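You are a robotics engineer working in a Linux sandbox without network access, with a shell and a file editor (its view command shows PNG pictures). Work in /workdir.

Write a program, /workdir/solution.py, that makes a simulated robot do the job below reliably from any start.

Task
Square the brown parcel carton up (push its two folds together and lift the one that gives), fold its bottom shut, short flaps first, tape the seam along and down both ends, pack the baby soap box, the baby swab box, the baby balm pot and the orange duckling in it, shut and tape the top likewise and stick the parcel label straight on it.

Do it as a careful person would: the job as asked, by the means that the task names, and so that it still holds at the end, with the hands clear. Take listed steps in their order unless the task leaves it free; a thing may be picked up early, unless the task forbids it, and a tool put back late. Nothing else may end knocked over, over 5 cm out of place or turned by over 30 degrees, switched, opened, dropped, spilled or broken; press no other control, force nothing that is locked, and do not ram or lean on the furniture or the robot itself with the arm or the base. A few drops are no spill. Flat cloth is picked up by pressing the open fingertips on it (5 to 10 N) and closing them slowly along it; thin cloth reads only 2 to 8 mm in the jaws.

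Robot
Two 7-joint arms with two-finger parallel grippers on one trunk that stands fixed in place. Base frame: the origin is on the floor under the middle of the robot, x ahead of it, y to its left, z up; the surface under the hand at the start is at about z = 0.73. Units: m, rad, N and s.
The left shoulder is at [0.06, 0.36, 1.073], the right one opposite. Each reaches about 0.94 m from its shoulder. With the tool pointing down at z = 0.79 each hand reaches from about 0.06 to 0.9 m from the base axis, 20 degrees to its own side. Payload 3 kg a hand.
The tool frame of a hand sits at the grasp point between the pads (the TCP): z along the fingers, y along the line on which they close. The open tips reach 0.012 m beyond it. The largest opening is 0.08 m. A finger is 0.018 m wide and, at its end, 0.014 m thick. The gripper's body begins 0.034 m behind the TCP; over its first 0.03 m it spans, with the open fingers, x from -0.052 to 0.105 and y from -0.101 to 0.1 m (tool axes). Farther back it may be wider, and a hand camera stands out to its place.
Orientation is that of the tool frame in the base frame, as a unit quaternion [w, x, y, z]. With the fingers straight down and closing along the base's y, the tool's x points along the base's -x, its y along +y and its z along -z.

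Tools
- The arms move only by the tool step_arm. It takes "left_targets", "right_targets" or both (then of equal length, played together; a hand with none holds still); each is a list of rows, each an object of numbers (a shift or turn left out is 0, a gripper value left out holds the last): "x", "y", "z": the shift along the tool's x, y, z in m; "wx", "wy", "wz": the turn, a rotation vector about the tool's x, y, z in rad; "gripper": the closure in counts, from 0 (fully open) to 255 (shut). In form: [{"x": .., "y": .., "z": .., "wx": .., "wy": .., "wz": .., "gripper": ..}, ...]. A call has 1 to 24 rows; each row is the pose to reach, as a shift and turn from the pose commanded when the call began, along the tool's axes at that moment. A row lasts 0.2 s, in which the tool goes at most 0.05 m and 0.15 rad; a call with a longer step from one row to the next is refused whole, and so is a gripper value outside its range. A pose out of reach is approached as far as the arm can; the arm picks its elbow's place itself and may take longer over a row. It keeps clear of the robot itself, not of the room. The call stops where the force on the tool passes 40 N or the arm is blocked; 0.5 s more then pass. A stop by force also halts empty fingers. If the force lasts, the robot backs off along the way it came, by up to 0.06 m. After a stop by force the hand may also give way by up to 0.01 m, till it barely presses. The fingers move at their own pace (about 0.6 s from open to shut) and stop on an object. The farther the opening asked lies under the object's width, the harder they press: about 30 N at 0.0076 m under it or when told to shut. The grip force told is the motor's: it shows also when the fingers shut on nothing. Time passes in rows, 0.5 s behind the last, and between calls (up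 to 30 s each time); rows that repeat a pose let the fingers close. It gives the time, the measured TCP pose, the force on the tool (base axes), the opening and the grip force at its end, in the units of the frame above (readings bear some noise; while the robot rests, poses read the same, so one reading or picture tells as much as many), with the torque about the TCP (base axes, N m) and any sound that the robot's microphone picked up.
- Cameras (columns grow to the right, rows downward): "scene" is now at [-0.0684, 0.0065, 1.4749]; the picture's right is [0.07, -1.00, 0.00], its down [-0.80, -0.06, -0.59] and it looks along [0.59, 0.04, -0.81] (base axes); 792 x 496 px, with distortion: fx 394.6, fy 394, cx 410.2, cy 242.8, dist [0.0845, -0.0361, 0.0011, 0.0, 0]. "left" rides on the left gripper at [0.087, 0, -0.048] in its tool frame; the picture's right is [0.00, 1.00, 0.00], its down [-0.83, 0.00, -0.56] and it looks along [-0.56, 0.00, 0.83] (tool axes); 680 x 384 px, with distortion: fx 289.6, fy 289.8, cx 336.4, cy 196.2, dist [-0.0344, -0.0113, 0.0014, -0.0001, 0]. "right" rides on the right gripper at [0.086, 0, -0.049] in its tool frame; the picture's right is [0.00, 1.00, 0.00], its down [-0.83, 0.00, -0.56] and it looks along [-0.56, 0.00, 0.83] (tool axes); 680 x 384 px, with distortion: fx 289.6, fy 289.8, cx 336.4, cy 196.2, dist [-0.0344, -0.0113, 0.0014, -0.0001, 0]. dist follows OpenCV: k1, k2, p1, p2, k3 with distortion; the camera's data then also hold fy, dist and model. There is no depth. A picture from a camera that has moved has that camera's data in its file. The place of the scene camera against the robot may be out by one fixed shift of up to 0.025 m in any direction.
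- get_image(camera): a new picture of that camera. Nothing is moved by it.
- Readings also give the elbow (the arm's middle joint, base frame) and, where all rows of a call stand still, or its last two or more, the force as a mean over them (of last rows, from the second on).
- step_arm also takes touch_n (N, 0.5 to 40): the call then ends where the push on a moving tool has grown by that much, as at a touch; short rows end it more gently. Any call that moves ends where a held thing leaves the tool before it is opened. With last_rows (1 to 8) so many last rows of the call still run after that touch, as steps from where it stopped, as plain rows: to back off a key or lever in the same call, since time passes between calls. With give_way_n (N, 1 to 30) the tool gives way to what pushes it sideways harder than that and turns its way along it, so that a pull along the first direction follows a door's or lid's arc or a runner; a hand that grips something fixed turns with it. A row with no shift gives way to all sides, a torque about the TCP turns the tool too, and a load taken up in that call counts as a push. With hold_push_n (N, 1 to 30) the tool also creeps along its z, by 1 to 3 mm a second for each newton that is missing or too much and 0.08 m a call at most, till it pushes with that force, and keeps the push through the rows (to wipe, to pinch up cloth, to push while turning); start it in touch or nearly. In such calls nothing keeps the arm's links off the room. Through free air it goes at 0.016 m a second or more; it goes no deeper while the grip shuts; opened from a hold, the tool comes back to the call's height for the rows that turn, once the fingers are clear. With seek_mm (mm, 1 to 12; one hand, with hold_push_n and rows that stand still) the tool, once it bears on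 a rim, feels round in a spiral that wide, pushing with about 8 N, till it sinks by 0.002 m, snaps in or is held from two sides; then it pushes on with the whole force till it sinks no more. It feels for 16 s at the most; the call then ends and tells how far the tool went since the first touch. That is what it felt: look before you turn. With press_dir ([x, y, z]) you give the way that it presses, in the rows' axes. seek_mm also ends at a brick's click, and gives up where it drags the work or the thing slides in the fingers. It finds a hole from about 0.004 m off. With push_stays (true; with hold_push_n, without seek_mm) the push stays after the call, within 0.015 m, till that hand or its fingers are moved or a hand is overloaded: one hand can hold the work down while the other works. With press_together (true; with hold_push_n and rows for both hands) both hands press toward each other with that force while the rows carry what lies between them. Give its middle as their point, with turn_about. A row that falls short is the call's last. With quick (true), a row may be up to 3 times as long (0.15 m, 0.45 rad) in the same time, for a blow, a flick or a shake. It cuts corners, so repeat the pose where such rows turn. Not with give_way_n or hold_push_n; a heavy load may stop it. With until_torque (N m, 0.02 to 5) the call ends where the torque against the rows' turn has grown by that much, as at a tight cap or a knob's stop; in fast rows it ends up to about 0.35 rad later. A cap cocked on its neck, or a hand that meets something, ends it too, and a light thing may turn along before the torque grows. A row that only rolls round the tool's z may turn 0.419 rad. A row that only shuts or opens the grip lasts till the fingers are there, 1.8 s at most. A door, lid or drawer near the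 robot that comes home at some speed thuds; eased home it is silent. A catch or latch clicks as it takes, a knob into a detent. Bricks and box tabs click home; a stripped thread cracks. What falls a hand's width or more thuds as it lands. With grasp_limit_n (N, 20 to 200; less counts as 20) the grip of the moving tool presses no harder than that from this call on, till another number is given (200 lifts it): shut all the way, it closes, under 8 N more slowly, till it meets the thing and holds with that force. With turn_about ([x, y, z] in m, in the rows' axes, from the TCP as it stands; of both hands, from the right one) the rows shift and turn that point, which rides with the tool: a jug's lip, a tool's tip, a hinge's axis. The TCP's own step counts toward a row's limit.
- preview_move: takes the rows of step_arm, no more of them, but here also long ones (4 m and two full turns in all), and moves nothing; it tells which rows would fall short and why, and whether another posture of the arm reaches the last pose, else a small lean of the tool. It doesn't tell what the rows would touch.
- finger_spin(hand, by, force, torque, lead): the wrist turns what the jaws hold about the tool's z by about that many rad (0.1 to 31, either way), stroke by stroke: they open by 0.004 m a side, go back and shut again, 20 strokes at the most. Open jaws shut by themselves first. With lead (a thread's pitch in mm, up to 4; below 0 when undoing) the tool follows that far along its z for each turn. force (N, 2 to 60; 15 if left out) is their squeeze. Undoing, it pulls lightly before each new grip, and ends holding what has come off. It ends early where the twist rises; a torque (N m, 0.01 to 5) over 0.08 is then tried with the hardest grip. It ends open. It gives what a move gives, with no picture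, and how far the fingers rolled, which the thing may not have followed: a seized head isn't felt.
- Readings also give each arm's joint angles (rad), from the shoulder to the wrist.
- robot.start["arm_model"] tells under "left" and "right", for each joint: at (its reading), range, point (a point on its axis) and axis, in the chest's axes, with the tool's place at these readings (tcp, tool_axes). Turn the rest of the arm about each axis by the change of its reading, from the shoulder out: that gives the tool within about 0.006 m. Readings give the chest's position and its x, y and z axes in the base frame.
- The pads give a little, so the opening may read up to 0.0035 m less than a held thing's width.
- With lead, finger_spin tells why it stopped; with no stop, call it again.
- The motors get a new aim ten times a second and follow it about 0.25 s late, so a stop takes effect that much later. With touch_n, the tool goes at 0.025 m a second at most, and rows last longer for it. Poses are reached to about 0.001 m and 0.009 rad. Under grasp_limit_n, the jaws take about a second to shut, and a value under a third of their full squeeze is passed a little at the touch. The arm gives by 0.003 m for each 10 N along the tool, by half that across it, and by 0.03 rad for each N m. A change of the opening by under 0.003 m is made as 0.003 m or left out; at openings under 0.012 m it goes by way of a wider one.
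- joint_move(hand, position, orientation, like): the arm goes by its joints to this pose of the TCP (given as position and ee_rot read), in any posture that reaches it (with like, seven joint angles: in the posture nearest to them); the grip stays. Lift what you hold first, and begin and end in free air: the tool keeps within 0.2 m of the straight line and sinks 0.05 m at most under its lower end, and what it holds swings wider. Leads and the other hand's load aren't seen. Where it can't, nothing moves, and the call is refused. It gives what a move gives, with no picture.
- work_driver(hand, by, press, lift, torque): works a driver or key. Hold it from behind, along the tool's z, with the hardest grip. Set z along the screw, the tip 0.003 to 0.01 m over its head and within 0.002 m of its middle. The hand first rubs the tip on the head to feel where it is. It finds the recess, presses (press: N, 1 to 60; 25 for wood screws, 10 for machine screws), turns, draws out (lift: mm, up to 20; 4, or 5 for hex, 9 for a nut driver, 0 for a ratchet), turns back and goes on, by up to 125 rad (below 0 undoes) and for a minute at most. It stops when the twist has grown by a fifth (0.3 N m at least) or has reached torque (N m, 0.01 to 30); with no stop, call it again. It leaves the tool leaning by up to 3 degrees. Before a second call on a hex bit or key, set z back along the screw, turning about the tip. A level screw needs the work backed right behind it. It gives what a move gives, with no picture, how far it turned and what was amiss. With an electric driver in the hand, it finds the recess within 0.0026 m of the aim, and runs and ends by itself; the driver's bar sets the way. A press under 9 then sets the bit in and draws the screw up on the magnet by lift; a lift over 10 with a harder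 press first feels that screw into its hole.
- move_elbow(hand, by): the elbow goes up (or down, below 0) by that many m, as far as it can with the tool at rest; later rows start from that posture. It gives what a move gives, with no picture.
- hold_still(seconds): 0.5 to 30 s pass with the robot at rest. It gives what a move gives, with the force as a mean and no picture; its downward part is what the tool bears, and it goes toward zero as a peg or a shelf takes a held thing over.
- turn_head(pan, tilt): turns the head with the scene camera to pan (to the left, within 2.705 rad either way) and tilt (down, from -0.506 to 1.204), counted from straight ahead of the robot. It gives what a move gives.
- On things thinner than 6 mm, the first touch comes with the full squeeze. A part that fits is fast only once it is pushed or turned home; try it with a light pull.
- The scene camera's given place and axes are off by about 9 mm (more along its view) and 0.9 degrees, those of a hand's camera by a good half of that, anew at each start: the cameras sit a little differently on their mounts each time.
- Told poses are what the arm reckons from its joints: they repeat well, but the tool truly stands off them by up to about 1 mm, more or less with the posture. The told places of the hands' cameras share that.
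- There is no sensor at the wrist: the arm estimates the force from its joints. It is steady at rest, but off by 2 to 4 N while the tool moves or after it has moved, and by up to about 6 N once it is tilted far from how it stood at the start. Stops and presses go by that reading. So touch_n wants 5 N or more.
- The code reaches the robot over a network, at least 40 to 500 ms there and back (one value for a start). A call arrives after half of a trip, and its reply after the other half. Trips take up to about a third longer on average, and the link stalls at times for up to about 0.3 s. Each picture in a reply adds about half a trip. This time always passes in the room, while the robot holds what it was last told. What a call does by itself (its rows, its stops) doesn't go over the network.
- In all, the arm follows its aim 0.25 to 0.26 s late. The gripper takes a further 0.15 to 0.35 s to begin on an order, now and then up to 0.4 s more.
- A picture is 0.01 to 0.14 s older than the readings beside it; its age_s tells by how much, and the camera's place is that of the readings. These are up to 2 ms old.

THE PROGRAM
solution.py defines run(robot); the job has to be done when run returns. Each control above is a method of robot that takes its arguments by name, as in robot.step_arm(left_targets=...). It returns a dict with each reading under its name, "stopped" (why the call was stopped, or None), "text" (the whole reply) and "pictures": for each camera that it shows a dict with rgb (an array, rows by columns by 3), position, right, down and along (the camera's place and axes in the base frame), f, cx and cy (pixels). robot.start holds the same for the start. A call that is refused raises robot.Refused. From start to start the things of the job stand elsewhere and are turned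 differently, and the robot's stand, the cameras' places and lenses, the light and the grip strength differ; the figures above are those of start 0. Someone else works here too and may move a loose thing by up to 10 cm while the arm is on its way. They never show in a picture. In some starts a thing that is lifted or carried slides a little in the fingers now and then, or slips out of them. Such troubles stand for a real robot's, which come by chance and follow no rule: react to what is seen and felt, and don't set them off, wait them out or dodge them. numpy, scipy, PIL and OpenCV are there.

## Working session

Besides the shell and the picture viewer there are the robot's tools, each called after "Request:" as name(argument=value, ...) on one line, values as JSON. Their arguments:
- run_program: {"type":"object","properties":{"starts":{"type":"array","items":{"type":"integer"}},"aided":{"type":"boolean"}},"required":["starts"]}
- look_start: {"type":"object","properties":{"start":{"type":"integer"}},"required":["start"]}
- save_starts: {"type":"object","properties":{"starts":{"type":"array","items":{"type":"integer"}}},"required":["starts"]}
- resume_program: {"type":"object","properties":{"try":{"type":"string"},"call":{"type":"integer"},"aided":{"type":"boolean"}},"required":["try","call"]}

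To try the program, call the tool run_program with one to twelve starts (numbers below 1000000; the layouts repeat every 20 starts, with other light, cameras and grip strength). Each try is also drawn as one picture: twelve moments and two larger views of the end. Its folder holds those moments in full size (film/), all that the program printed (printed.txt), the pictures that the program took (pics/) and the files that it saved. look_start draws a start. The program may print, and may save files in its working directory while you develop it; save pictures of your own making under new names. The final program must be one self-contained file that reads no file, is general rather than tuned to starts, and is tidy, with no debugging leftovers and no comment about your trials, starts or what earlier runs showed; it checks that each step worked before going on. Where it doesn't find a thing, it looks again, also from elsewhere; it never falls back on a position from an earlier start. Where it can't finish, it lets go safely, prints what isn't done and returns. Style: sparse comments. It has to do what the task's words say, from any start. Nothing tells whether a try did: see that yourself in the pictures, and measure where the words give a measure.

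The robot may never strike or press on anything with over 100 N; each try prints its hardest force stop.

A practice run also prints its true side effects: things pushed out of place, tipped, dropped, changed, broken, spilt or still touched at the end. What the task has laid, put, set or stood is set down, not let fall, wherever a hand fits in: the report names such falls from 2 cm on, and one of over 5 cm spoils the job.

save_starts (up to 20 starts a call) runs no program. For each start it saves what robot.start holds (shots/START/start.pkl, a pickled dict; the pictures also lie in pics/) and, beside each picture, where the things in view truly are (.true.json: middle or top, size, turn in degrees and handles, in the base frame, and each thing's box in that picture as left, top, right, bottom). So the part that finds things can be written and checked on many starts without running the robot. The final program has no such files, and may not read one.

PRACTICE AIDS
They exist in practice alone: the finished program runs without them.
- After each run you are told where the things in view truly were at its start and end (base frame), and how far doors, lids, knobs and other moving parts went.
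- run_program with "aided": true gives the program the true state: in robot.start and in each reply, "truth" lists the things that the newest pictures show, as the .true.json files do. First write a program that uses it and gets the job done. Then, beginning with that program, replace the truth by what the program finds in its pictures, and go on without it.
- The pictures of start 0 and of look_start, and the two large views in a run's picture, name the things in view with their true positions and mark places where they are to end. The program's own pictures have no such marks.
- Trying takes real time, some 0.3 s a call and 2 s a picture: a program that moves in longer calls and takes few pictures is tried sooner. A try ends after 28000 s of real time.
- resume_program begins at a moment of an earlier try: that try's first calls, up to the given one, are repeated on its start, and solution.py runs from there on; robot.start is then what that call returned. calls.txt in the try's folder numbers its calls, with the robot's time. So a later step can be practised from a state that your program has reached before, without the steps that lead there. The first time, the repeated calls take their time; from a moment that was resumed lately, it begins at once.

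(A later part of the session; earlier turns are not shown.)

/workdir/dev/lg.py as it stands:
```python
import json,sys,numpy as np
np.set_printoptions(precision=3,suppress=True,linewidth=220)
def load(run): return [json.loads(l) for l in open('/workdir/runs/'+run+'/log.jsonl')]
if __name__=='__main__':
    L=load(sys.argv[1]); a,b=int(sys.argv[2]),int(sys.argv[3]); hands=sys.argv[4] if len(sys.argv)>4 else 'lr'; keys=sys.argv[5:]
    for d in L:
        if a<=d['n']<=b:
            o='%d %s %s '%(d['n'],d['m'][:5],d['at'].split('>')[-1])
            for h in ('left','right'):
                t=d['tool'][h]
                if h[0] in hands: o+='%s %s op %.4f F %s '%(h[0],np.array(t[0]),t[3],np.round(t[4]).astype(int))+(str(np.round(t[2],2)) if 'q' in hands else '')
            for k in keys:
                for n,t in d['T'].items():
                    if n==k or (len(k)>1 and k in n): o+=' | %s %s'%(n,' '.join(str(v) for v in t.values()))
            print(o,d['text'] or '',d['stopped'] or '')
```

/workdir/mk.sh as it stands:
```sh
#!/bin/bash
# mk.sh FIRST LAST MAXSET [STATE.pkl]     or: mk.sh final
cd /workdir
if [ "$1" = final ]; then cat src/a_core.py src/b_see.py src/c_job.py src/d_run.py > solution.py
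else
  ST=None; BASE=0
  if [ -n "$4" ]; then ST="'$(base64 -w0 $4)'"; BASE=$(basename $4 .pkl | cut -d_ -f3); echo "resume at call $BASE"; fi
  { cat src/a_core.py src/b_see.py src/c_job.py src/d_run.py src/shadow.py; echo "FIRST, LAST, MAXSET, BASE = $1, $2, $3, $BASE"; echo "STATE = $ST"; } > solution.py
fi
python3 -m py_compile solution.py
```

Request:
resume_program(try="079_start55", call=67, aided=true)

```text
start 55: the program ran to its end; ended at 240 s after 67 calls; force stops 0; side effects: none; picture: runs/086_start55/film.png
truly, at the start (base frame, m): brown parcel carton middle [0.494, -0.199, 0.732], turned -15.0 degrees; baby soap box middle [0.432, 0.116, 0.754], turned 23.0 degrees; brown parcel carton inside top [0.481, -0.247, 0.808], turned -15.0 degrees; baby swab box middle [0.568, 0.09, 0.759], turned 33.0 degrees; baby balm pot middle [0.474, 0.039, 0.758], turned -61.0 degrees; orange duckling middle [0.525, 0.167, 0.761], turned -131.0 degrees; parcel label middle [0.747, 0.16, 0.805], turned -65.0 degrees; gift board middle [0.501, 0.105, 0.734], turned -61.0 degrees; brown parcel carton left bottom flap middle [0.441, -0.278, 0.738], turned to 0.0 degrees (shut 90.0, open 0.0); brown parcel carton front bottom flap middle [0.469, -0.29, 0.732], turned to 0.0 degrees (shut 90.0, open 0.0); brown parcel carton left wall middle [0.465, -0.191, 0.738], turned to 2.0 degrees (shut 90.0, open 0.0); brown parcel carton left top flap middle [0.489, -0.104, 0.738], turned to 0.0 degrees (shut 90.0, open 0.0); brown parcel carton front top flap middle [0.519, -0.109, 0.732], turned to 0.0 degrees (shut 90.0, open 0.0); brown parcel carton back bottom flap middle [0.614, -0.329, 0.741], turned to 0.0 degrees (shut 90.0, open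 0.0); blue tape gun middle [0.565, -0.462, 0.759], turned -15.0 degrees; brown parcel carton back wall middle [0.639, -0.239, 0.741], turned to 178.0 degrees (shut 90.0, open 0.0)
truly, at the end (base frame, m): brown parcel carton middle [0.389, -0.184, 0.861], turned -90.0 degrees; baby soap box middle [0.432, 0.116, 0.754], turned 23.0 degrees; brown parcel carton inside top [0.466, -0.184, 0.911], turned -90.0 degrees; baby swab box middle [0.568, 0.09, 0.759], turned 33.0 degrees; baby balm pot middle [0.474, 0.039, 0.758], turned -61.0 degrees; orange duckling middle [0.525, 0.167, 0.761], turned -131.0 degrees; parcel label middle [0.747, 0.16, 0.805], turned -65.0 degrees; brown parcel carton front bottom flap middle [0.389, -0.184, 0.955], turned to 0.1 degrees (shut 90.0, open 0.0); brown parcel carton left bottom flap middle [0.466, -0.079, 0.951], turned to 1.5 degrees (shut 90.0, open 0.0); brown parcel carton back bottom flap middle [0.548, -0.186, 0.955], turned to -7.9 degrees (shut 90.0, open 0.0); brown parcel carton right bottom flap middle [0.467, -0.292, 0.951], turned to -0.0 degrees (shut 90.0, open 0.0); brown parcel carton left wall middle [0.466, -0.078, 0.861], turned to 89.0 degrees (shut 90.0, open 0.0); brown parcel carton back wall middle [0.543, -0.186, 0.861], turned to 91.0 degrees (shut 90.0, open 0.0); brown parcel carton right wall middle [0.467, -0.292, 0.861], turned to 89.0 degrees (shut 90.0, open 0.0); brown parcel carton left top flap middle [0.466, -0.077, 0.772], turned to -1.3 degrees (shut 90.0, open 0.0); brown parcel carton front top flap middle [0.39, -0.184, 0.768], turned to 1.7 degrees (shut 90.0, open 0.0)
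truly, parts that move: brown parcel carton left bottom flap turns from 90 (shut) to 0 (open) degrees: 0 at the start, 0 to 3.3 on the way, 1.5 at the end; brown parcel carton front bottom flap turns from 90 (shut) to 0 (open) degrees: 0 at the start, 0 to 0.1 on the way, 0.1 at the end; brown parcel carton left wall turns from 90 (shut) to 0 (open) degrees: 2 at the start, 2 to 135 on the way, 89 at the end; brown parcel carton left top flap turns from 90 (shut) to 0 (open) degrees: 0 at the start, -1.6 to 0 on the way, -1.3 at the end; brown parcel carton front top flap turns from 90 (shut) to 0 (open) degrees: 0 at the start, 0 to 2.8 on the way, 1.7 at the end; brown parcel carton back bottom flap turns from 90 (shut) to 0 (open) degrees: 0 at the start, -24.9 to 0.6 on the way, -7.9 at the end; brown parcel carton back wall turns from 90 (shut) to 0 (open) degrees: 178 at the start, 45 to 178 on the way, 91 at the end; brown parcel carton back top flap turns from 90 (shut) to 0 (open) degrees: 0 at the start, -1.1 to 0.6 on the way, -0.6 at the end
done 2 call 134 t=240
```

```bash
cd /workdir; python3 dev/lg.py 086_start55 76 94 lr | cut -c1-170; python3 - <<'E'
import json
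for r in ('079_start49','085_start49'):
    L=[json.loads(l) for l in open('/workdir/runs/%s/log.jsonl'%r)]
    last=None
    for l in L:
        if 'c' in l['T'] and l['n']>300:
            z=l['T']['c']['centre'][2]
            if z!=last: print(r,l['n'],l['at'],l['T']['c'])
            last=z
E
grep -v "find\|confirm" runs/085_start49/full.txt
```

```text
76 step_ look:683 l [0.42 0.5  1.12] op 0.0609 F [-1  0  2] r [ 0.483 -0.172  1.051] op 0.0800 F [2 0 1]   
77 get_i snap:675 l [0.42 0.5  1.12] op 0.0609 F [-1  0  2] r [ 0.483 -0.172  1.051] op 0.0800 F [2 0 1]   
78 step_ break_open:962 l [0.42 0.5  1.12] op 0.0609 F [-1  0  1] r [ 0.483 -0.172  1.08 ] op 0.0800 F [0 0 0]   
79 joint break_open:962 l [0.42 0.5  1.12] op 0.0609 F [-1  0  2] r [ 0.715 -0.189  1.08 ] op 0.0800 F [ 2  1 -1]   
80 joint break_open:962 l [0.295 0.016 1.08 ] op 0.0609 F [0 0 2] r [ 0.715 -0.189  1.08 ] op 0.0800 F [ 2  1 -2]   
81 step_ break_open:962 l [0.295 0.017 0.843] op 0.0000 F [0 0 1] r [ 0.715 -0.189  0.887] op 0.0000 F [0 0 1]   
82 step_ break_open:963 l [ 0.306 -0.185  0.772] op 0.0000 F [-1 -1  1] r [ 0.714 -0.188  0.775] op 0.0000 F [2 1 0]   
83 get_i snap:675 l [ 0.306 -0.185  0.772] op 0.0000 F [-1 -1  1] r [ 0.714 -0.188  0.775] op 0.0000 F [2 1 0]   
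84 get_i snap:675 l [ 0.306 -0.185  0.772] op 0.0000 F [-1 -1  1] r [ 0.714 -0.188  0.775] op 0.0000 F [2 1 0]   
85 get_i snap:675 l [ 0.306 -0.185  0.772] op 0.0000 F [-1 -1  1] r [ 0.714 -0.188  0.775] op 0.0000 F [2 1 0]   
86 step_ break_open:965 l [ 0.305 -0.184  0.746] op 0.0000 F [ 0 -1  1] r [ 0.713 -0.189  0.748] op 0.0000 F [1 0 2]   
87 step_ break_open:966 l [ 0.305 -0.184  0.739] op 0.0000 F [0 0 0] r [ 0.713 -0.189  0.748] op 0.0000 F [1 0 2]   
88 step_ break_open:968 l [ 0.32  -0.184  0.743] op 0.0000 F [ 0 -2  0] r [ 0.698 -0.189  0.744] op 0.0000 F [3 1 0]   
89 step_ break_open:973 l [ 0.32  -0.186  0.742] op 0.0000 F [-18   1   3] r [ 0.697 -0.19   0.748] op 0.0000 F [24  1  0]   
90 step_ break_open:973 l [ 0.32  -0.186  0.742] op 0.0000 F [-26   1   5] r [ 0.697 -0.191  0.75 ] op 0.0000 F [31  1  0]   
91 step_ break_open:973 l [ 0.319 -0.186  0.741] op 0.0000 F [-30  -1   0] r [ 0.696 -0.191  0.751] op 0.0000 F [34  1  1]   
92 step_ break_open:975 l [ 0.319 -0.185  0.742] op 0.0000 F [-11   0  -1] r [ 0.678 -0.189  0.809] op 0.0000 F [14 -1  3]   
93 step_ break_open:979 l [ 0.32  -0.185  0.743] op 0.0000 F [-3  1  0] r [ 0.623 -0.188  0.858] op 0.0000 F [ 7 -1  2]   
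94 step_ break_open:980 l [ 0.295 -0.183  0.842] op 0.0000 F [0 0 1] r [ 0.714 -0.189  0.886] op 0.0000 F [2 2 0]   
079_start49 301 turn_over:1130>flip:1147 {'centre': [0.479, -0.083, 0.797], 'yaw': 0.0, 'tilt': 90}
079_start49 302 turn_over:1130>flip:1148 {'centre': [0.479, -0.083, 0.788], 'yaw': 0.0, 'tilt': 90}
079_start49 303 turn_over:1130>flip:1149 {'centre': [0.479, -0.083, 0.787], 'yaw': 0.0, 'tilt': 89}
079_start49 316 open_up:1034>spread:1057 {'centre': [0.479, -0.085, 0.789], 'yaw': 0.0, 'tilt': 91}
079_start49 318 open_up:1034>spread:1059 {'centre': [0.479, -0.083, 0.787], 'yaw': 0.0, 'tilt': 89}
079_start49 333 open_up:1036>lead:1080 {'centre': [0.542, -0.141, 0.788], 'yaw': -78.0, 'tilt': 89}
079_start49 334 open_up:1036>lead:1080 {'centre': [0.542, -0.16, 0.787], 'yaw': -92.0, 'tilt': 89}
079_start49 349 open_up:1038>spread:1057 {'centre': [0.542, -0.162, 0.788], 'yaw': -92.0, 'tilt': 90}
079_start49 351 open_up:1038>spread:1059 {'centre': [0.543, -0.162, 0.787], 'yaw': -92.0, 'tilt': 89}
085_start49 376 pack:1304>find:708>look:683 {'centre': [0.543, -0.162, 0.787], 'yaw': -92.0, 'tilt': 89}
085_start49 418 pack:1321>release:1367 {'centre': [0.541, -0.162, 0.789], 'yaw': -92.0, 'tilt': 90}
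085_start49 419 pack:1321>release:1368 {'centre': [0.541, -0.161, 0.79], 'yaw': -92.0, 'tilt': 91}
== 7 pack the baby soap box call 375 t=780
== 7 pack the baby soap box call 395 t=817
== 7 pack the baby soap box call 421 t=869
== 8 pack the baby swab box call 425 t=874
== 8 pack the baby swab box call 447 t=916
== 8 pack the baby swab box call 473 t=965
== 9 pack the baby balm pot call 477 t=971
== 9 pack the baby balm pot call 503 t=1019
== 10 pack the orange duckling call 507 t=1024
== 10 pack the orange duckling call 534 t=1078
```

```bash
cd /workdir; ./mk.sh 0 14 8
```

```text
(no output)
```

Request:
run_program(starts=[63,71,66,64,61,70,67,68], aided=true)

```text
start 63: the program ran to its end; ended at 1413 s after 722 calls; force stops 0; side effects: none; picture: runs/087_start63/film.png
truly, at the start (base frame, m): brown parcel carton middle [0.449, -0.151, 0.732], turned 6.0 degrees; baby soap box middle [0.328, 0.264, 0.754], turned 49.0 degrees; brown parcel carton inside top [0.454, -0.201, 0.808], turned 6.0 degrees; baby swab box middle [0.462, 0.3, 0.759], turned 59.0 degrees; baby balm pot middle [0.4, 0.213, 0.758], turned -35.0 degrees; orange duckling middle [0.39, 0.351, 0.761], turned -105.0 degrees; parcel label middle [0.613, 0.196, 0.805], turned -104.0 degrees; brown parcel carton back bottom flap middle [0.608, -0.23, 0.741], turned to 0.0 degrees (shut 90.0, open 0.0); brown parcel carton front bottom flap middle [0.459, -0.245, 0.732], turned to 0.0 degrees (shut 90.0, open 0.0); brown parcel carton back wall middle [0.599, -0.137, 0.741], turned to 178.0 degrees (shut 90.0, open 0.0); brown parcel carton left bottom flap middle [0.428, -0.244, 0.738], turned to 0.0 degrees (shut 90.0, open 0.0); brown parcel carton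 left wall middle [0.419, -0.154, 0.738], turned to 2.0 degrees (shut 90.0, open 0.0); parcel leaflet middle [0.829, -0.249, 0.863], turned -98.0 degrees; blue tape gun middle [0.418, -0.459, 0.759], turned -7.0 degrees; brown parcel carton back top flap middle [0.589, -0.043, 0.741], turned to 0.0 degrees (shut 90.0, open 0.0); brown parcel carton right top flap middle [0.62, -0.044, 0.734], turned to -0.0 degrees (shut 90.0, open 0.0)
truly, at the end (base frame, m): brown parcel carton middle [0.449, -0.233, 0.787], turned 164.0 degrees; parcel label middle [0.481, -0.132, 0.847], turned -106.0 degrees; blue tape gun middle [0.417, -0.46, 0.759], turned -6.0 degrees; gift board middle [0.395, 0.284, 0.734], turned -35.0 degrees
truly, parts that move: brown parcel carton back bottom flap turns from 90 (shut) to 0 (open) degrees: 0 at the start, -24.5 to 90.3 on the way, 90 at the end; brown parcel carton front bottom flap turns from 90 (shut) to 0 (open) degrees: 0 at the start, -0.8 to 90.3 on the way, 90 at the end; brown parcel carton back wall turns from 90 (shut) to 0 (open) degrees: 178 at the start, 45 to 178 on the way, 90.6 at the end; brown parcel carton left bottom flap turns from 90 (shut) to 0 (open) degrees: 0 at the start, 0 to 114.7 on the way, 89.7 at the end; brown parcel carton left wall turns from 90 (shut) to 0 (open) degrees: 2 at the start, 2 to 135 on the way, 89.4 at the end; brown parcel carton back top flap turns from 90 (shut) to 0 (open) degrees: 0 at the start, -80.3 to 90.3 on the way, 88.3 at the end; brown parcel carton right top flap turns from 90 (shut) to 0 (open) degrees: -0 at the start, -81.1 to 113.6 on the way, 89.6 at the end; brown parcel carton left top flap turns from 90 (shut) to 0 (open) degrees: 0 at the start, -81.1 to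 112.3 on the way, 89.6 at the end
While trying to tape the bottom: stopped in row 20 (right hand): the held thing left the tool; the commanded pose is now the measured one
    at 234 step:1562 seal:1235 put_gun:906 move:179
While trying to pack the baby soap box: stopped in row 4 (left hand): the held thing left the tool; the commanded pose is now the measured one
    at 355 step:1562 <lambda>:821 pack:1318 carry:196 rise:192 move:179
While trying to pack the baby swab box: the hand met something at the baby swab box
    at 407 step:1562 <lambda>:821 pack:1312 take:1357
done 14 call 722 t=1413

start 71: the program ran to its end; ended at 1365 s after 696 calls; force stops 0; side effects: none; picture: runs/087_start71/film.png
truly, at the start (base frame, m): baby soap box middle [0.389, 0.242, 0.754], turned -36.0 degrees; brown parcel carton inside top [0.442, -0.311, 0.808], turned 48.0 degrees; baby swab box middle [0.439, 0.113, 0.759], turned -26.0 degrees; baby balm pot middle [0.346, 0.166, 0.758], turned -120.0 degrees; orange duckling middle [0.482, 0.189, 0.761], turned 170.0 degrees; parcel label middle [0.624, 0.173, 0.805], turned -110.0 degrees; label feeder middle [0.649, 0.164, 0.767], turned -110.0 degrees; brown parcel carton back bottom flap middle [0.576, -0.229, 0.741], turned to 0.0 degrees (shut 90.0, open 0.0); brown parcel carton front bottom flap middle [0.475, -0.341, 0.732], turned to 0.0 degrees (shut 90.0, open 0.0); brown parcel carton left bottom flap middle [0.452, -0.36, 0.738], turned to 0.0 degrees (shut 90.0, open 0.0); brown parcel carton right bottom flap middle [0.593, -0.204, 0.734], turned to -0.0 degrees (shut 90.0, open 0.0); brown parcel carton back wall middle [0.506, -0.166, 0.741], turned to 178.0 degrees (shut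 90.0, open 0.0); brown parcel carton left wall middle [0.385, -0.3, 0.738], turned to 2.0 degrees (shut 90.0, open 0.0); brown parcel carton right wall middle [0.526, -0.144, 0.734], turned to 2.0 degrees (shut 90.0, open 0.0); brown parcel carton back top flap middle [0.436, -0.104, 0.741], turned to 0.0 degrees (shut 90.0, open 0.0); brown parcel carton front top flap middle [0.336, -0.215, 0.732], turned to 0.0 degrees (shut 90.0, open 0.0)
truly, at the end (base frame, m): brown parcel carton middle [0.454, -0.233, 0.787], turned 164.0 degrees; parcel label middle [0.482, -0.132, 0.845], turned -106.0 degrees; blue tape gun middle [0.462, -0.535, 0.759], turned -2.0 degrees
truly, parts that move: brown parcel carton back bottom flap turns from 90 (shut) to 0 (open) degrees: 0 at the start, -13.2 to 90.3 on the way, 90 at the end; brown parcel carton front bottom flap turns from 90 (shut) to 0 (open) degrees: 0 at the start, -0.1 to 90.3 on the way, 90 at the end; brown parcel carton left bottom flap turns from 90 (shut) to 0 (open) degrees: 0 at the start, 0 to 113.6 on the way, 89.7 at the end; brown parcel carton right bottom flap turns from 90 (shut) to 0 (open) degrees: -0 at the start, -0.1 to 114.6 on the way, 89.7 at the end; brown parcel carton back wall turns from 90 (shut) to 0 (open) degrees: 178 at the start, 45 to 178 on the way, 90.4 at the end; brown parcel carton left wall turns from 90 (shut) to 0 (open) degrees: 2 at the start, 2 to 135 on the way, 89.6 at the end; brown parcel carton right wall turns from 90 (shut) to 0 (open) degrees: 2 at the start, 2 to 90 on the way, 89.6 at the end; brown parcel carton back top flap turns from 90 (shut) to 0 (open) degrees: 0 at the start, -79.8 to 90.3 on the way, 90 at the end
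done 14 call 696 t=1365

start 66: the program ran to its end; ended at 1513 s after 679 calls; force stops 0; side effects: none; picture: runs/087_start66/film.png
truly, at the start (base frame, m): brown parcel carton middle [0.532, -0.016, 0.732], turned -10.0 degrees; baby soap box middle [0.502, 0.373, 0.754], turned -58.0 degrees; brown parcel carton inside top [0.523, -0.065, 0.808], turned -10.0 degrees; baby swab box middle [0.499, 0.234, 0.759], turned -48.0 degrees; baby balm pot middle [0.433, 0.318, 0.758], turned -142.0 degrees; orange duckling middle [0.569, 0.289, 0.761], turned 148.0 degrees; parcel label middle [0.717, 0.199, 0.805], turned -74.0 degrees; gift board middle [0.503, 0.303, 0.734], turned -142.0 degrees; brown parcel carton back bottom flap middle [0.662, -0.136, 0.741], turned to 0.0 degrees (shut 90.0, open 0.0); brown parcel carton back wall middle [0.679, -0.043, 0.741], turned to 178.0 degrees (shut 90.0, open 0.0); brown parcel carton left top flap middle [0.518, 0.078, 0.738], turned to 0.0 degrees (shut 90.0, open 0.0); brown parcel carton back top flap middle [0.696, 0.049, 0.741], turned to 0.0 degrees (shut 90.0, open 0.0); brown parcel carton front bottom flap middle [0.515, -0.108, 0.732], turned to 0.0 degrees (shut 90.0, open 0.0); brown parcel carton left bottom flap middle [0.486, -0.099, 0.738], turned to 0.0 degrees (shut 90.0, open 0.0); brown parcel carton front top flap middle [0.549, 0.076, 0.732], turned to 0.0 degrees (shut 90.0, open 0.0); brown parcel carton left wall middle [0.502, -0.011, 0.738], turned to 2.0 degrees (shut 90.0, open 0.0)
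truly, at the end (base frame, m): brown parcel carton middle [0.45, -0.231, 0.787], turned 164.0 degrees; parcel label middle [0.485, -0.129, 0.846], turned -105.0 degrees; gift board middle [0.503, 0.303, 0.734], turned -142.0 degrees; blue tape gun middle [0.57, -0.415, 0.759], turned -22.0 degrees
truly, parts that move: brown parcel carton back bottom flap turns from 90 (shut) to 0 (open) degrees: 0 at the start, -24.7 to 90.3 on the way, 89.9 at the end; brown parcel carton back wall turns from 90 (shut) to 0 (open) degrees: 178 at the start, 45 to 178 on the way, 91.2 at the end; brown parcel carton left top flap turns from 90 (shut) to 0 (open) degrees: 0 at the start, -81.9 to 114.8 on the way, 89.9 at the end; brown parcel carton back top flap turns from 90 (shut) to 0 (open) degrees: 0 at the start, -79.2 to 90.3 on the way, 90.2 at the end; brown parcel carton front bottom flap turns from 90 (shut) to 0 (open) degrees: 0 at the start, -0.7 to 90.3 on the way, 90 at the end; brown parcel carton left bottom flap turns from 90 (shut) to 0 (open) degrees: 0 at the start, 0 to 112.2 on the way, 89.7 at the end; brown parcel carton front top flap turns from 90 (shut) to 0 (open) degrees: 0 at the start, -81.3 to 90.3 on the way, 89.4 at the end; brown parcel carton left wall turns from 90 (shut) to 0 (open) degrees: 2 at the start, 2 to 135 on the way, 88.8 at the end
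done 14 call 679 t=1512

start 64: the program ran to its end; ended at 1360 s after 694 calls; force stops 0; side effects: none; picture: runs/087_start64/film.png
truly, at the start (base frame, m): brown parcel carton middle [0.494, -0.246, 0.732], turned 9.0 degrees; baby soap box middle [0.547, 0.275, 0.754], turned -97.0 degrees; brown parcel carton inside top [0.502, -0.295, 0.808], turned 9.0 degrees; baby swab box middle [0.457, 0.17, 0.759], turned -87.0 degrees; baby balm pot middle [0.459, 0.277, 0.758], turned 179.0 degrees; orange duckling middle [0.545, 0.168, 0.761], turned 109.0 degrees; parcel label middle [0.697, 0.198, 0.805], turned -92.0 degrees; gift board middle [0.503, 0.221, 0.734], turned 179.0 degrees; brown parcel carton left wall middle [0.465, -0.251, 0.738], turned to 2.0 degrees (shut 90.0, open 0.0); brown parcel carton left top flap middle [0.45, -0.162, 0.738], turned to 0.0 degrees (shut 90.0, open 0.0); brown parcel carton front top flap middle [0.479, -0.154, 0.732], turned to 0.0 degrees (shut 90.0, open 0.0); label feeder middle [0.723, 0.198, 0.767], turned -92.0 degrees; brown parcel carton left bottom flap middle [0.479, -0.34, 0.738], turned to 0.0 degrees (shut 90.0, open 0.0); brown parcel carton front bottom flap middle [0.51, -0.339, 0.732], turned to 0.0 degrees (shut 90.0, open 0.0); brown parcel carton back wall middle [0.642, -0.222, 0.741], turned to 178.0 degrees (shut 90.0, open 0.0); brown parcel carton back top flap middle [0.627, -0.129, 0.741], turned to 0.0 degrees (shut 90.0, open 0.0)
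truly, at the end (base frame, m): brown parcel carton middle [0.448, -0.232, 0.787], turned 163.0 degrees; parcel label middle [0.48, -0.13, 0.846], turned -107.0 degrees; blue tape gun middle [0.539, -0.477, 0.759], turned 0.0 degrees
truly, parts that move: brown parcel carton left wall turns from 90 (shut) to 0 (open) degrees: 2 at the start, 2 to 135 on the way, 88.5 at the end; brown parcel carton left top flap turns from 90 (shut) to 0 (open) degrees: 0 at the start, -80.8 to 111.6 on the way, 89.8 at the end; brown parcel carton front top flap turns from 90 (shut) to 0 (open) degrees: 0 at the start, -79.5 to 90.3 on the way, 89 at the end; brown parcel carton left bottom flap turns from 90 (shut) to 0 (open) degrees: 0 at the start, 0 to 114 on the way, 89.7 at the end; brown parcel carton front bottom flap turns from 90 (shut) to 0 (open) degrees: 0 at the start, -0.6 to 90.3 on the way, 90 at the end; brown parcel carton back wall turns from 90 (shut) to 0 (open) degrees: 178 at the start, 45 to 178 on the way, 91.5 at the end; brown parcel carton back top flap turns from 90 (shut) to 0 (open) degrees: 0 at the start, -79.9 to 90.3 on the way, 90.1 at the end; brown parcel carton right top flap turns from 90 (shut) to 0 (open) degrees: -0 at the start, -80.5 to 112.2 on the way, 89.8 at the end
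done 14 call 694 t=1360

start 61: the program ran to its end; ended at 1537 s after 673 calls; force stops 0; side effects: none; picture: runs/087_start61/film.png
truly, at the start (base frame, m): brown parcel carton middle [0.42, -0.332, 0.732], turned -24.0 degrees; baby soap box middle [0.4, 0.111, 0.754], turned -51.0 degrees; brown parcel carton inside top [0.4, -0.378, 0.808], turned -24.0 degrees; baby swab box middle [0.413, -0.027, 0.759], turned -41.0 degrees; baby balm pot middle [0.337, 0.049, 0.758], turned -135.0 degrees; orange duckling middle [0.475, 0.035, 0.761], turned 155.0 degrees; parcel label middle [0.617, 0.084, 0.805], turned -96.0 degrees; label feeder middle [0.642, 0.081, 0.767], turned -96.0 degrees; blue tape gun middle [0.422, -0.579, 0.759], turned -1.0 degrees; brown parcel carton back bottom flap middle [0.52, -0.479, 0.741], turned to 0.0 degrees (shut 90.0, open 0.0); gift board middle [0.408, 0.042, 0.734], turned -135.0 degrees; brown parcel carton front bottom flap middle [0.382, -0.418, 0.732], turned to 0.0 degrees (shut 90.0, open 0.0); brown parcel carton left bottom flap middle [0.357, -0.402, 0.738], turned to 0.0 degrees (shut 90.0, open 0.0); brown parcel carton back wall middle [0.558, -0.393, 0.741], turned to 178.0 degrees (shut 90.0, open 0.0); brown parcel carton left wall middle [0.393, -0.32, 0.738], turned to 2.0 degrees (shut 90.0, open 0.0); brown parcel carton back top flap middle [0.595, -0.307, 0.741], turned to 0.0 degrees (shut 90.0, open 0.0)
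truly, at the end (base frame, m): brown parcel carton middle [0.53, -0.237, 0.788], turned -89.0 degrees; baby soap box middle [0.425, -0.24, 0.75], turned 2.0 degrees; baby swab box middle [0.498, -0.237, 0.758], turned 91.0 degrees; baby balm pot middle [0.428, -0.242, 0.786], turned -140.0 degrees; orange duckling middle [0.497, -0.24, 0.803], turned 166.0 degrees; parcel label middle [0.617, 0.084, 0.805], turned -96.0 degrees; brown parcel carton right top flap middle [0.455, -0.311, 0.853], turned to 68.9 degrees (shut 90.0, open 0.0); brown parcel carton left top flap middle [0.452, -0.169, 0.853], turned to 69.1 degrees (shut 90.0, open 0.0); brown parcel carton right wall middle [0.456, -0.347, 0.788], turned to 88.8 degrees (shut 90.0, open 0.0); brown parcel carton left wall middle [0.451, -0.133, 0.788], turned to 88.8 degrees (shut 90.0, open 0.0); gift board middle [0.408, 0.042, 0.734], turned -135.0 degrees; brown parcel carton back top flap middle [0.351, -0.244, 0.871], turned to -42.9 degrees (shut 90.0, open 0.0); brown parcel carton front top flap middle [0.557, -0.236, 0.871], turned to -44.2 degrees (shut 90.0, open 0.0); brown parcel carton right bottom flap middle [0.455, -0.309, 0.736], turned to 89.7 degrees (shut 90.0, open 0.0); brown parcel carton left bottom flap middle [0.453, -0.171, 0.736], turned to 89.7 degrees (shut 90.0, open 0.0); label feeder middle [0.642, 0.081, 0.767], turned -96.0 degrees
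truly, parts that move: brown parcel carton back bottom flap turns from 90 (shut) to 0 (open) degrees: 0 at the start, -24.3 to 90.3 on the way, 89.6 at the end; brown parcel carton front bottom flap turns from 90 (shut) to 0 (open) degrees: 0 at the start, -1.1 to 90.3 on the way, 90 at the end; brown parcel carton left bottom flap turns from 90 (shut) to 0 (open) degrees: 0 at the start, 0 to 113.7 on the way, 89.7 at the end; brown parcel carton back wall turns from 90 (shut) to 0 (open) degrees: 178 at the start, 45 to 178 on the way, 91.2 at the end; brown parcel carton left wall turns from 90 (shut) to 0 (open) degrees: 2 at the start, 2 to 135 on the way, 88.8 at the end; brown parcel carton back top flap turns from 90 (shut) to 0 (open) degrees: 0 at the start, -78.9 to 1.7 on the way, -42.9 at the end; brown parcel carton left top flap turns from 90 (shut) to 0 (open) degrees: 0 at the start, -81.6 to 115.4 on the way, 69.1 at the end; brown parcel carton front top flap turns from 90 (shut) to 0 (open) degrees: 0 at the start, -81.4 to 2.7 on the way, -44.2 at the end
Not done: fold the top shut call 673

start 70: the program ran to its end; ended at 1663 s after 707 calls; force stops 0; side effects: none; picture: runs/087_start70/film.png
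truly, at the start (base frame, m): brown parcel carton middle [0.549, -0.197, 0.732], turned 11.0 degrees; baby soap box middle [0.57, 0.155, 0.754], turned -72.0 degrees; brown parcel carton inside top [0.559, -0.245, 0.808], turned 11.0 degrees; baby swab box middle [0.534, 0.021, 0.759], turned -62.0 degrees; baby balm pot middle [0.49, 0.119, 0.758], turned -156.0 degrees; orange duckling middle [0.614, 0.057, 0.761], turned 134.0 degrees; parcel label middle [0.734, 0.09, 0.805], turned -88.0 degrees; label feeder middle [0.76, 0.091, 0.767], turned -88.0 degrees; brown parcel carton left bottom flap middle [0.537, -0.291, 0.738], turned to 0.0 degrees (shut 90.0, open 0.0); brown parcel carton front bottom flap middle [0.568, -0.289, 0.732], turned to 0.0 degrees (shut 90.0, open 0.0); brown parcel carton left wall middle [0.52, -0.203, 0.738], turned to 2.0 degrees (shut 90.0, open 0.0); gift board middle [0.554, 0.087, 0.734], turned -156.0 degrees; brown parcel carton left top flap middle [0.502, -0.115, 0.738], turned to 0.0 degrees (shut 90.0, open 0.0); brown parcel carton front top flap middle [0.53, -0.105, 0.732], turned to 0.0 degrees (shut 90.0, open 0.0); brown parcel carton back top flap middle [0.677, -0.075, 0.741], turned to 0.0 degrees (shut 90.0, open 0.0); brown parcel carton back bottom flap middle [0.715, -0.259, 0.741], turned to 0.0 degrees (shut 90.0, open 0.0)
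truly, at the end (base frame, m): brown parcel carton middle [0.465, -0.271, 0.788], turned 162.0 degrees; parcel label middle [0.495, -0.167, 0.847], turned -108.0 degrees; blue tape gun middle [0.634, -0.567, 0.759], turned 15.0 degrees
truly, parts that move: brown parcel carton left bottom flap turns from 90 (shut) to 0 (open) degrees: 0 at the start, 0 to 112.1 on the way, 89.7 at the end; brown parcel carton front bottom flap turns from 90 (shut) to 0 (open) degrees: 0 at the start, 0 to 90.3 on the way, 89.8 at the end; brown parcel carton left wall turns from 90 (shut) to 0 (open) degrees: 2 at the start, 2 to 135 on the way, 87.5 at the end; brown parcel carton left top flap turns from 90 (shut) to 0 (open) degrees: 0 at the start, -81.3 to 112.7 on the way, 89.8 at the end; brown parcel carton front top flap turns from 90 (shut) to 0 (open) degrees: 0 at the start, -82.4 to 90.3 on the way, 89.5 at the end; brown parcel carton back top flap turns from 90 (shut) to 0 (open) degrees: 0 at the start, -78.3 to 90.3 on the way, 90.1 at the end; brown parcel carton back bottom flap turns from 90 (shut) to 0 (open) degrees: 0 at the start, -16.8 to 90.3 on the way, 89.8 at the end; brown parcel carton back wall turns from 90 (shut) to 0 (open) degrees: 178 at the start, 45 to 178 on the way, 92.5 at the end
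done 14 call 707 t=1663

start 67: the program ran to its end; ended at 1546 s after 682 calls; force stops 0; side effects: none; picture: runs/087_start67/film.png
truly, at the start (base frame, m): brown parcel carton middle [0.432, -0.179, 0.732], turned 21.0 degrees; baby soap box middle [0.371, 0.173, 0.754], turned 33.0 degrees; brown parcel carton inside top [0.45, -0.225, 0.808], turned 21.0 degrees; baby swab box middle [0.509, 0.172, 0.759], turned 43.0 degrees; baby balm pot middle [0.426, 0.104, 0.758], turned -51.0 degrees; orange duckling middle [0.454, 0.24, 0.761], turned -121.0 degrees; parcel label middle [0.726, 0.146, 0.805], turned -113.0 degrees; brown parcel carton back bottom flap middle [0.606, -0.213, 0.741], turned to 0.0 degrees (shut 90.0, open 0.0); label feeder middle [0.75, 0.136, 0.767], turned -113.0 degrees; brown parcel carton front bottom flap middle [0.466, -0.267, 0.732], turned to 0.0 degrees (shut 90.0, open 0.0); blue tape gun middle [0.497, -0.474, 0.759], turned 18.0 degrees; brown parcel carton left bottom flap middle [0.436, -0.274, 0.738], turned to 0.0 degrees (shut 90.0, open 0.0); brown parcel carton back wall middle [0.572, -0.125, 0.741], turned to 178.0 degrees (shut 90.0, open 0.0); gift board middle [0.441, 0.174, 0.734], turned -51.0 degrees; parcel leaflet middle [0.859, -0.184, 0.863], turned -78.0 degrees; brown parcel carton left wall middle [0.404, -0.19, 0.738], turned to 2.0 degrees (shut 90.0, open 0.0)
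truly, at the end (base frame, m): brown parcel carton middle [0.449, -0.232, 0.787], turned 163.0 degrees; parcel label middle [0.481, -0.13, 0.845], turned -108.0 degrees; blue tape gun middle [0.498, -0.473, 0.759], turned 18.0 degrees
truly, parts that move: brown parcel carton back bottom flap turns from 90 (shut) to 0 (open) degrees: 0 at the start, -14.3 to 90.3 on the way, 90 at the end; brown parcel carton front bottom flap turns from 90 (shut) to 0 (open) degrees: 0 at the start, -1.4 to 90.3 on the way, 90 at the end; brown parcel carton left bottom flap turns from 90 (shut) to 0 (open) degrees: 0 at the start, 0 to 112.9 on the way, 89.7 at the end; brown parcel carton back wall turns from 90 (shut) to 0 (open) degrees: 178 at the start, 45 to 178 on the way, 92.5 at the end; brown parcel carton left wall turns from 90 (shut) to 0 (open) degrees: 2 at the start, 2 to 135 on the way, 87.5 at the end; brown parcel carton right top flap turns from 90 (shut) to 0 (open) degrees: -0 at the start, -80.3 to 113.7 on the way, 89.8 at the end; brown parcel carton back top flap turns from 90 (shut) to 0 (open) degrees: 0 at the start, -80.4 to 90.3 on the way, 90.1 at the end; brown parcel carton left top flap turns from 90 (shut) to 0 (open) degrees: 0 at the start, -80.7 to 111.7 on the way, 89.8 at the end
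done 14 call 682 t=1546

start 68: the program ran to its end; ended at 1165 s after 577 calls; force stops 0; side effects: none; picture: runs/087_start68/film.png
truly, at the start (base frame, m): brown parcel carton middle [0.467, -0.281, 0.732], turned -15.0 degrees; baby soap box middle [0.479, 0.072, 0.754], turned 152.0 degrees; brown parcel carton inside top [0.454, -0.329, 0.808], turned -15.0 degrees; baby swab box middle [0.413, 0.193, 0.759], turned 162.0 degrees; baby balm pot middle [0.512, 0.153, 0.758], turned 68.0 degrees; orange duckling middle [0.38, 0.112, 0.761], turned -2.0 degrees; parcel label middle [0.717, 0.096, 0.805], turned -85.0 degrees; brown parcel carton left wall middle [0.438, -0.273, 0.738], turned to 2.0 degrees (shut 90.0, open 0.0); brown parcel carton left bottom flap middle [0.414, -0.36, 0.738], turned to 0.0 degrees (shut 90.0, open 0.0); brown parcel carton front bottom flap middle [0.442, -0.372, 0.732], turned to 0.0 degrees (shut 90.0, open 0.0); brown parcel carton left top flap middle [0.461, -0.186, 0.738], turned to 0.0 degrees (shut 90.0, open 0.0); brown parcel carton front top flap middle [0.491, -0.191, 0.732], turned to 0.0 degrees (shut 90.0, open 0.0); brown parcel carton back wall middle [0.611, -0.321, 0.741], turned to 178.0 degrees (shut 90.0, open 0.0); gift board middle [0.444, 0.132, 0.734], turned 68.0 degrees; brown parcel carton back bottom flap middle [0.587, -0.411, 0.741], turned to 0.0 degrees (shut 90.0, open 0.0); label feeder middle [0.743, 0.098, 0.767], turned -85.0 degrees
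truly, at the end (base frame, m): brown parcel carton middle [0.45, -0.27, 0.788], turned -150.0 degrees; brown parcel carton inside top [0.411, -0.204, 0.738], turned -150.0 degrees; baby swab box middle [0.432, -0.244, 0.759], turned -149.0 degrees; orange duckling middle [0.43, -0.242, 0.803], turned 121.0 degrees; parcel label middle [0.717, 0.096, 0.805], turned -85.0 degrees; blue tape gun middle [0.51, -0.61, 0.759], turned 0.0 degrees; brown parcel carton front top flap middle [0.436, -0.246, 0.871], turned to 44.0 degrees (shut 90.0, open 0.0)
truly, parts that move: brown parcel carton left wall turns from 90 (shut) to 0 (open) degrees: 2 at the start, 2 to 135 on the way, 88.9 at the end; brown parcel carton left bottom flap turns from 90 (shut) to 0 (open) degrees: 0 at the start, 0 to 112.3 on the way, 89.7 at the end; brown parcel carton front bottom flap turns from 90 (shut) to 0 (open) degrees: 0 at the start, -0.2 to 90.3 on the way, 89.9 at the end; brown parcel carton left top flap turns from 90 (shut) to 0 (open) degrees: 0 at the start, -81.3 to 112 on the way, 87.4 at the end; brown parcel carton front top flap turns from 90 (shut) to 0 (open) degrees: 0 at the start, -81.3 to 90.3 on the way, 44 at the end; brown parcel carton back wall turns from 90 (shut) to 0 (open) degrees: 178 at the start, 45 to 178 on the way, 91.1 at the end; brown parcel carton back bottom flap turns from 90 (shut) to 0 (open) degrees: 0 at the start, -15.1 to 90.3 on the way, 89.6 at the end; brown parcel carton back top flap turns from 90 (shut) to 0 (open) degrees: 0 at the start, -79.3 to 90.3 on the way, 52.1 at the end
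While trying to tape the top: left hand out of reach, approached as far as the arm can: row 4 (row 4: the arm would meet the other arm; short by 0.023 m and 0.0 rad)
    at 536 step:1562 seal:1232 bring:1161 nudge:1189 travel:216 move:175
While trying to tape the top: left hand out of reach, approached as far as the arm can: row 4 (row 4: the arm would meet the other arm; short by 0.024 m and 0.0 rad)
    at 546 step:1562 seal:1232 bring:1161 nudge:1189 travel:216 move:175
While trying to tape the top: left hand out of reach, approached as far as the arm can: row 4 (row 4: the arm would meet the other arm; short by 0.024 m and 0.0 rad)
    at 560 step:1562 seal:1232 bring:1161 nudge:1189 travel:216 move:175
While trying to tape the top: left hand out of reach, approached as far as the arm can: row 4 (row 4: the arm would meet the other arm; short by 0.024 m and 0.0 rad)
    at 574 step:1562 seal:1232 bring:1161 nudge:1189 travel:216 move:175
Not done: tape the top call 577
```

```bash
cd /workdir; python3 dev/sl.py '087_*' | cut -c1-400; grep -v confirm runs/087_start63/full.txt | sed -n '/== 4/,/== 5/p;/== 7/,/== 9/p' | cut -c1-150; python3 dev/lg.py 087_start63 230 246 r "blue tape gun" | cut -c1-220
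```

```text
087_start61; soap slid [4, 0, -10] @433 release:1367; balm slid [-11, 1, 25] @465 release:1370
087_start63; soap slid [5, 0, -10] @462 release:1367; swab moved [-11, -3, 0] @405 snap:675; swab moved [-14, -5, 0] @406 take:1354; balm slid [-12, 0, 26] @495 release:1370
087_start64; soap slid [4, 0, -10] @435 release:1367; balm slid [-12, 0, 25] @467 release:1370
087_start66; soap slid [5, 0, -10] @421 release:1367; balm slid [-12, 0, 25] @454 release:1370
087_start67; soap slid [3, -1, -9] @423 release:1367; balm slid [-12, 1, 26] @455 release:1370
087_start68; soap slid [4, 0, -10] @422 release:1367; balm slid [-13, 0, 26] @455 release:1370
087_start70; soap slid [4, 0, -10] @433 release:1367; balm slid [-12, 0, 26] @465 release:1370
087_start71; soap slid [4, 0, -10] @421 release:1367; swab moved [-46, -24, 0] @528 snap:675; balm slid [-12, 0, 26] @454 release:1370
== 4 tape the bottom call 178 t=323
== 4 tape the bottom call 188 t=344
  195 find carton 0.467 -0.171 30 89 82 90 53 59 err 1 -1 -0 -0 -5 2 9 7 share 0.74
  198 find gun 0.650 -0.662 -0 err 1 -2 -0 share 0.99
    at 234 step:1562 seal:1235 put_gun:906 move:179
== 4 tape the bottom call 238 t=460
  243 find carton 0.466 -0.170 31 88 90 89 93 80 err 1 -0 1 -2 -0 -1 3 -10 share 0.74
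== 5 turn the carton over call 243 t=470
== 7 pack the baby soap box call 343 t=676
  347 find soap 0.329 0.263 49 err 1 -1 -0 share 1.00
    at 355 step:1562 <lambda>:821 pack:1318 carry:196 rise:192 move:179
== 7 pack the baby soap box call 358 t=701
  367 find carton 0.451 -0.161 269 91 -46 -43 -43 -43 err 0 -1 0 -0 -3 0 -0 -0 share 0.80
  371 find soap 0.330 0.263 48 err 2 -1 0 share 1.00
== 7 pack the baby soap box call 387 t=755
== 8 pack the baby swab box call 391 t=760
  397 find carton 0.450 -0.161 269 90 -46 -44 -44 -44 err -1 -1 0 -0 -2 -0 -0 -1 share 0.81
  401 find swab 0.463 0.300 59 err 1 -0 -0 share 1.00
    at 407 step:1562 <lambda>:821 pack:1312 take:1357
== 8 pack the baby swab box call 410 t=792
  414 find carton 0.450 -0.160 269 90 -45 -45 -44 -44 err -0 -0 0 -0 -1 -1 -0 -1 share 0.82
  418 find swab 0.433 0.291 57 err 1 -1 -0 share 1.00
== 8 pack the baby swab box call 435 t=837
== 9 pack the baby balm pot call 439 t=843
230 step_ tape:1271 r [ 0.321 -0.255  1.141] op 0.0221 F [-1  2 -6]  | blue tape gun [0.341, -0.243, 1.105] 30.0 90  
231 step_ tape:1273 r [ 0.321 -0.255  1.141] op 0.0221 F [-1  1 -7]  | blue tape gun [0.341, -0.243, 1.105] 30.0 90  
232 step_ tape:1274 r [ 0.321 -0.255  1.141] op 0.0221 F [-1  1 -6]  | blue tape gun [0.341, -0.243, 1.105] 30.0 90  
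233 step_ tape:1275 r [ 0.549 -0.413  1.162] op 0.0221 F [ 0  4 -4]  | blue tape gun [0.57, -0.401, 1.125] 30.0 90  
234 step_ put_gun:906 r [ 0.474 -0.615  0.856] op 0.0000 F [ 0  0 -1]  | blue tape gun [0.546, -0.604, 0.759] 5.0 0  stopped in row 20 (right hand): the held thing left the tool; the commanded pose is now the measured on
235 hold_ let_go:828 r [ 0.474 -0.615  0.857] op 0.0000 F [ 0  0 -1]  | blue tape gun [0.546, -0.604, 0.759] 5.0 0  
236 step_ let_go:843 r [ 0.474 -0.615  1.079] op 0.0000 F [ 1 -1 -2]  | blue tape gun [0.546, -0.604, 0.759] 5.0 0  
237 joint let_go:844 r [ 0.473 -0.615  1.08 ] op 0.0000 F [ 2 -1 -1]  | blue tape gun [0.546, -0.604, 0.759] 5.0 0  
238 joint let_go:844 r [ 0.421 -0.62   1.12 ] op 0.0000 F [ 0  0 -1]  | blue tape gun [0.546, -0.604, 0.759] 5.0 0  
239 joint look:683 r [ 0.553 -0.257  1.143] op 0.0000 F [ 1  1 -1]   
240 step_ look:683 r [ 0.553 -0.257  1.143] op 0.0798 F [ 1  1 -1]   
241 get_i snap:675 r [ 0.553 -0.257  1.143] op 0.0798 F [ 1  1 -1]   
242 joint look:683 r [ 0.381 -0.085  1.143] op 0.0798 F [ 2  0 -2]   
243 get_i snap:675 r [ 0.381 -0.085  1.143] op 0.0798 F [ 2  0 -2]   
244 joint turn:1172 r [ 0.525 -0.27   0.996] op 0.0798 F [ 0  2 -2]   
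245 joint turn:1172 r [ 0.525 -0.269  0.996] op 0.0798 F [ 0  1 -1]   
246 step_ turn:1172 r [ 0.525 -0.269  0.935] op 0.0798 F [0 1 0]   
```

```bash
cd /workdir; grep -v confirm runs/087_start61/full.txt | sed -n '/== 11/,$p' | head -12| cut -c1-150;  grep -v confirm runs/087_start68/full.txt | sed -n '/== 12/,$p' | head -12| cut -c1-150; python3 dev/lg.py 087_start68 529 537 lrq | cut -c1-260
```

```text
== 11 fold the top shut call 470 t=1055
  476 find carton 0.454 -0.239 271 91 -44 -47 -44 -43 err 1 2 0 -0 0 -2 -1 2 tilt 91 share 0.76
== 11 fold the top shut call 486 t=1094
  493 find carton 0.455 -0.240 271 90 1 62 -44 -43 err 1 -0 0 -2 -64 -1 -1 1 share 0.73
== 11 fold the top shut call 503 t=1134
  510 find carton 0.454 -0.239 271 89 3 62 -43 -43 err 1 1 0 -2 -64 -5 -0 1 share 0.73
== 11 fold the top shut call 520 t=1174
  527 find carton 0.454 -0.239 271 90 0 62 -44 -43 err 1 1 0 -1 -68 -6 -1 1 share 0.76
== 11 fold the top shut call 537 t=1214
  544 find carton 0.454 -0.240 271 89 -0 62 -43 -43 err 1 0 0 -2 -69 -6 -0 1 share 0.76
== 11 fold the top shut call 554 t=1255
  561 find carton 0.454 -0.240 272 90 2 62 -44 -43 err 1 -0 1 -2 -67 -6 -1 1 share 0.75
== 12 tape the top call 512 t=1012
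== 12 tape the top call 522 t=1034
  533 find carton 0.409 -0.206 210 91 84 85 80 85 err -2 -2 0 -0 -3 -3 28 41 share 0.65
    at 536 step:1562 seal:1232 bring:1161 nudge:1189 travel:216 move:175
== 12 tape the top call 539 t=1077
  543 find carton 0.411 -0.207 211 89 83 84 86 88 err 0 -2 1 -2 -5 -4 34 44 share 0.58
    at 546 step:1562 seal:1232 bring:1161 nudge:1189 travel:216 move:175
== 12 tape the top call 549 t=1105
  556 find carton 0.411 -0.207 211 88 83 90 87 87 err 0 -2 1 -3 -4 2 34 43 share 0.60
    at 560 step:1562 seal:1232 bring:1161 nudge:1189 travel:216 move:175
== 12 tape the top call 563 t=1135
  570 find carton 0.411 -0.207 212 88 90 83 79 87 err 0 -3 2 -3 3 -4 27 43 share 0.63
529 get_i snap:675 l [0.42 0.5  1.12] op 0.0802 F [-1  2 -3] [-0.38 -0.53  0.01  2.47  0.01  1.2  -0.38]r [ 0.388 -0.084  1.1  ] op 0.0802 F [ 3 -2  0] [ 0.56 -0.39  0.16  2.4  -0.02  1.12  1.5 ]  
530 joint look:683 l [0.42 0.5  1.12] op 0.0802 F [-1  3 -2] [-0.38 -0.53  0.01  2.47  0.01  1.2  -0.38]r [ 0.494 -0.289  1.101] op 0.0802 F [2 0 0] [ 0.16 -0.32 -0.02  2.33  0.06  1.19 -2.24]  
531 get_i snap:675 l [0.42 0.5  1.12] op 0.0802 F [-1  3 -2] [-0.38 -0.53  0.01  2.47  0.01  1.2  -0.38]r [ 0.494 -0.289  1.101] op 0.0802 F [2 0 0] [ 0.16 -0.32 -0.02  2.33  0.06  1.19 -2.24]  
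532 joint look:683 l [0.42 0.5  1.12] op 0.0802 F [-1  4 -3] [-0.38 -0.53  0.01  2.47  0.01  1.2  -0.38]r [ 0.325 -0.121  1.101] op 0.0802 F [ 2  0 -1] [ 0.65 -0.63  0.11  2.59 -0.02  1.18  1.54]  
533 get_i snap:675 l [0.42 0.5  1.12] op 0.0802 F [-1  4 -3] [-0.38 -0.53  0.01  2.47  0.01  1.2  -0.38]r [ 0.325 -0.121  1.101] op 0.0802 F [ 2  0 -1] [ 0.65 -0.63  0.11  2.59 -0.02  1.18  1.54]  
534 joint nudge:1188 l [0.42 0.5  1.12] op 0.0802 F [-2  3 -2] [-0.38 -0.53  0.01  2.47  0.01  1.2  -0.38]r [ 0.42  -0.621  1.12 ] op 0.0802 F [ 2  2 -1] [-0.6  -0.35 -0.02  2.31 -0.01  1.18 -0.61]  
535 joint nudge:1189 l [ 0.287 -0.277  1.079] op 0.0802 F [ 0  2 -2] [ 1.81  0.52 -0.69  1.45  0.15  1.31  1.66]r [ 0.42  -0.621  1.12 ] op 0.0802 F [ 1  0 -2] [-0.6  -0.35 -0.02  2.31 -0.01  1.18 -0.61]  
536 step_ nudge:1189 l [ 0.288 -0.277  0.957] op 0.0802 F [ 0  1 -3] [ 0.91  0.57  0.44  1.61 -0.45  1.1   2.04]r [ 0.42  -0.621  1.12 ] op 0.0802 F [ 2  0 -1] [-0.6  -0.35 -0.02  2.31 -0.01  1.18 -0.61] ['left hand out of reach, approached as far as the arm c
537 hold_ let_go:828 l [ 0.288 -0.277  0.957] op 0.0802 F [ 0  1 -2] [ 0.91  0.57  0.44  1.61 -0.45  1.1   2.04]r [ 0.42 -0.62  1.12] op 0.0802 F [ 2  0 -1] [-0.6  -0.35 -0.02  2.31 -0.01  1.18 -0.61]  
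```

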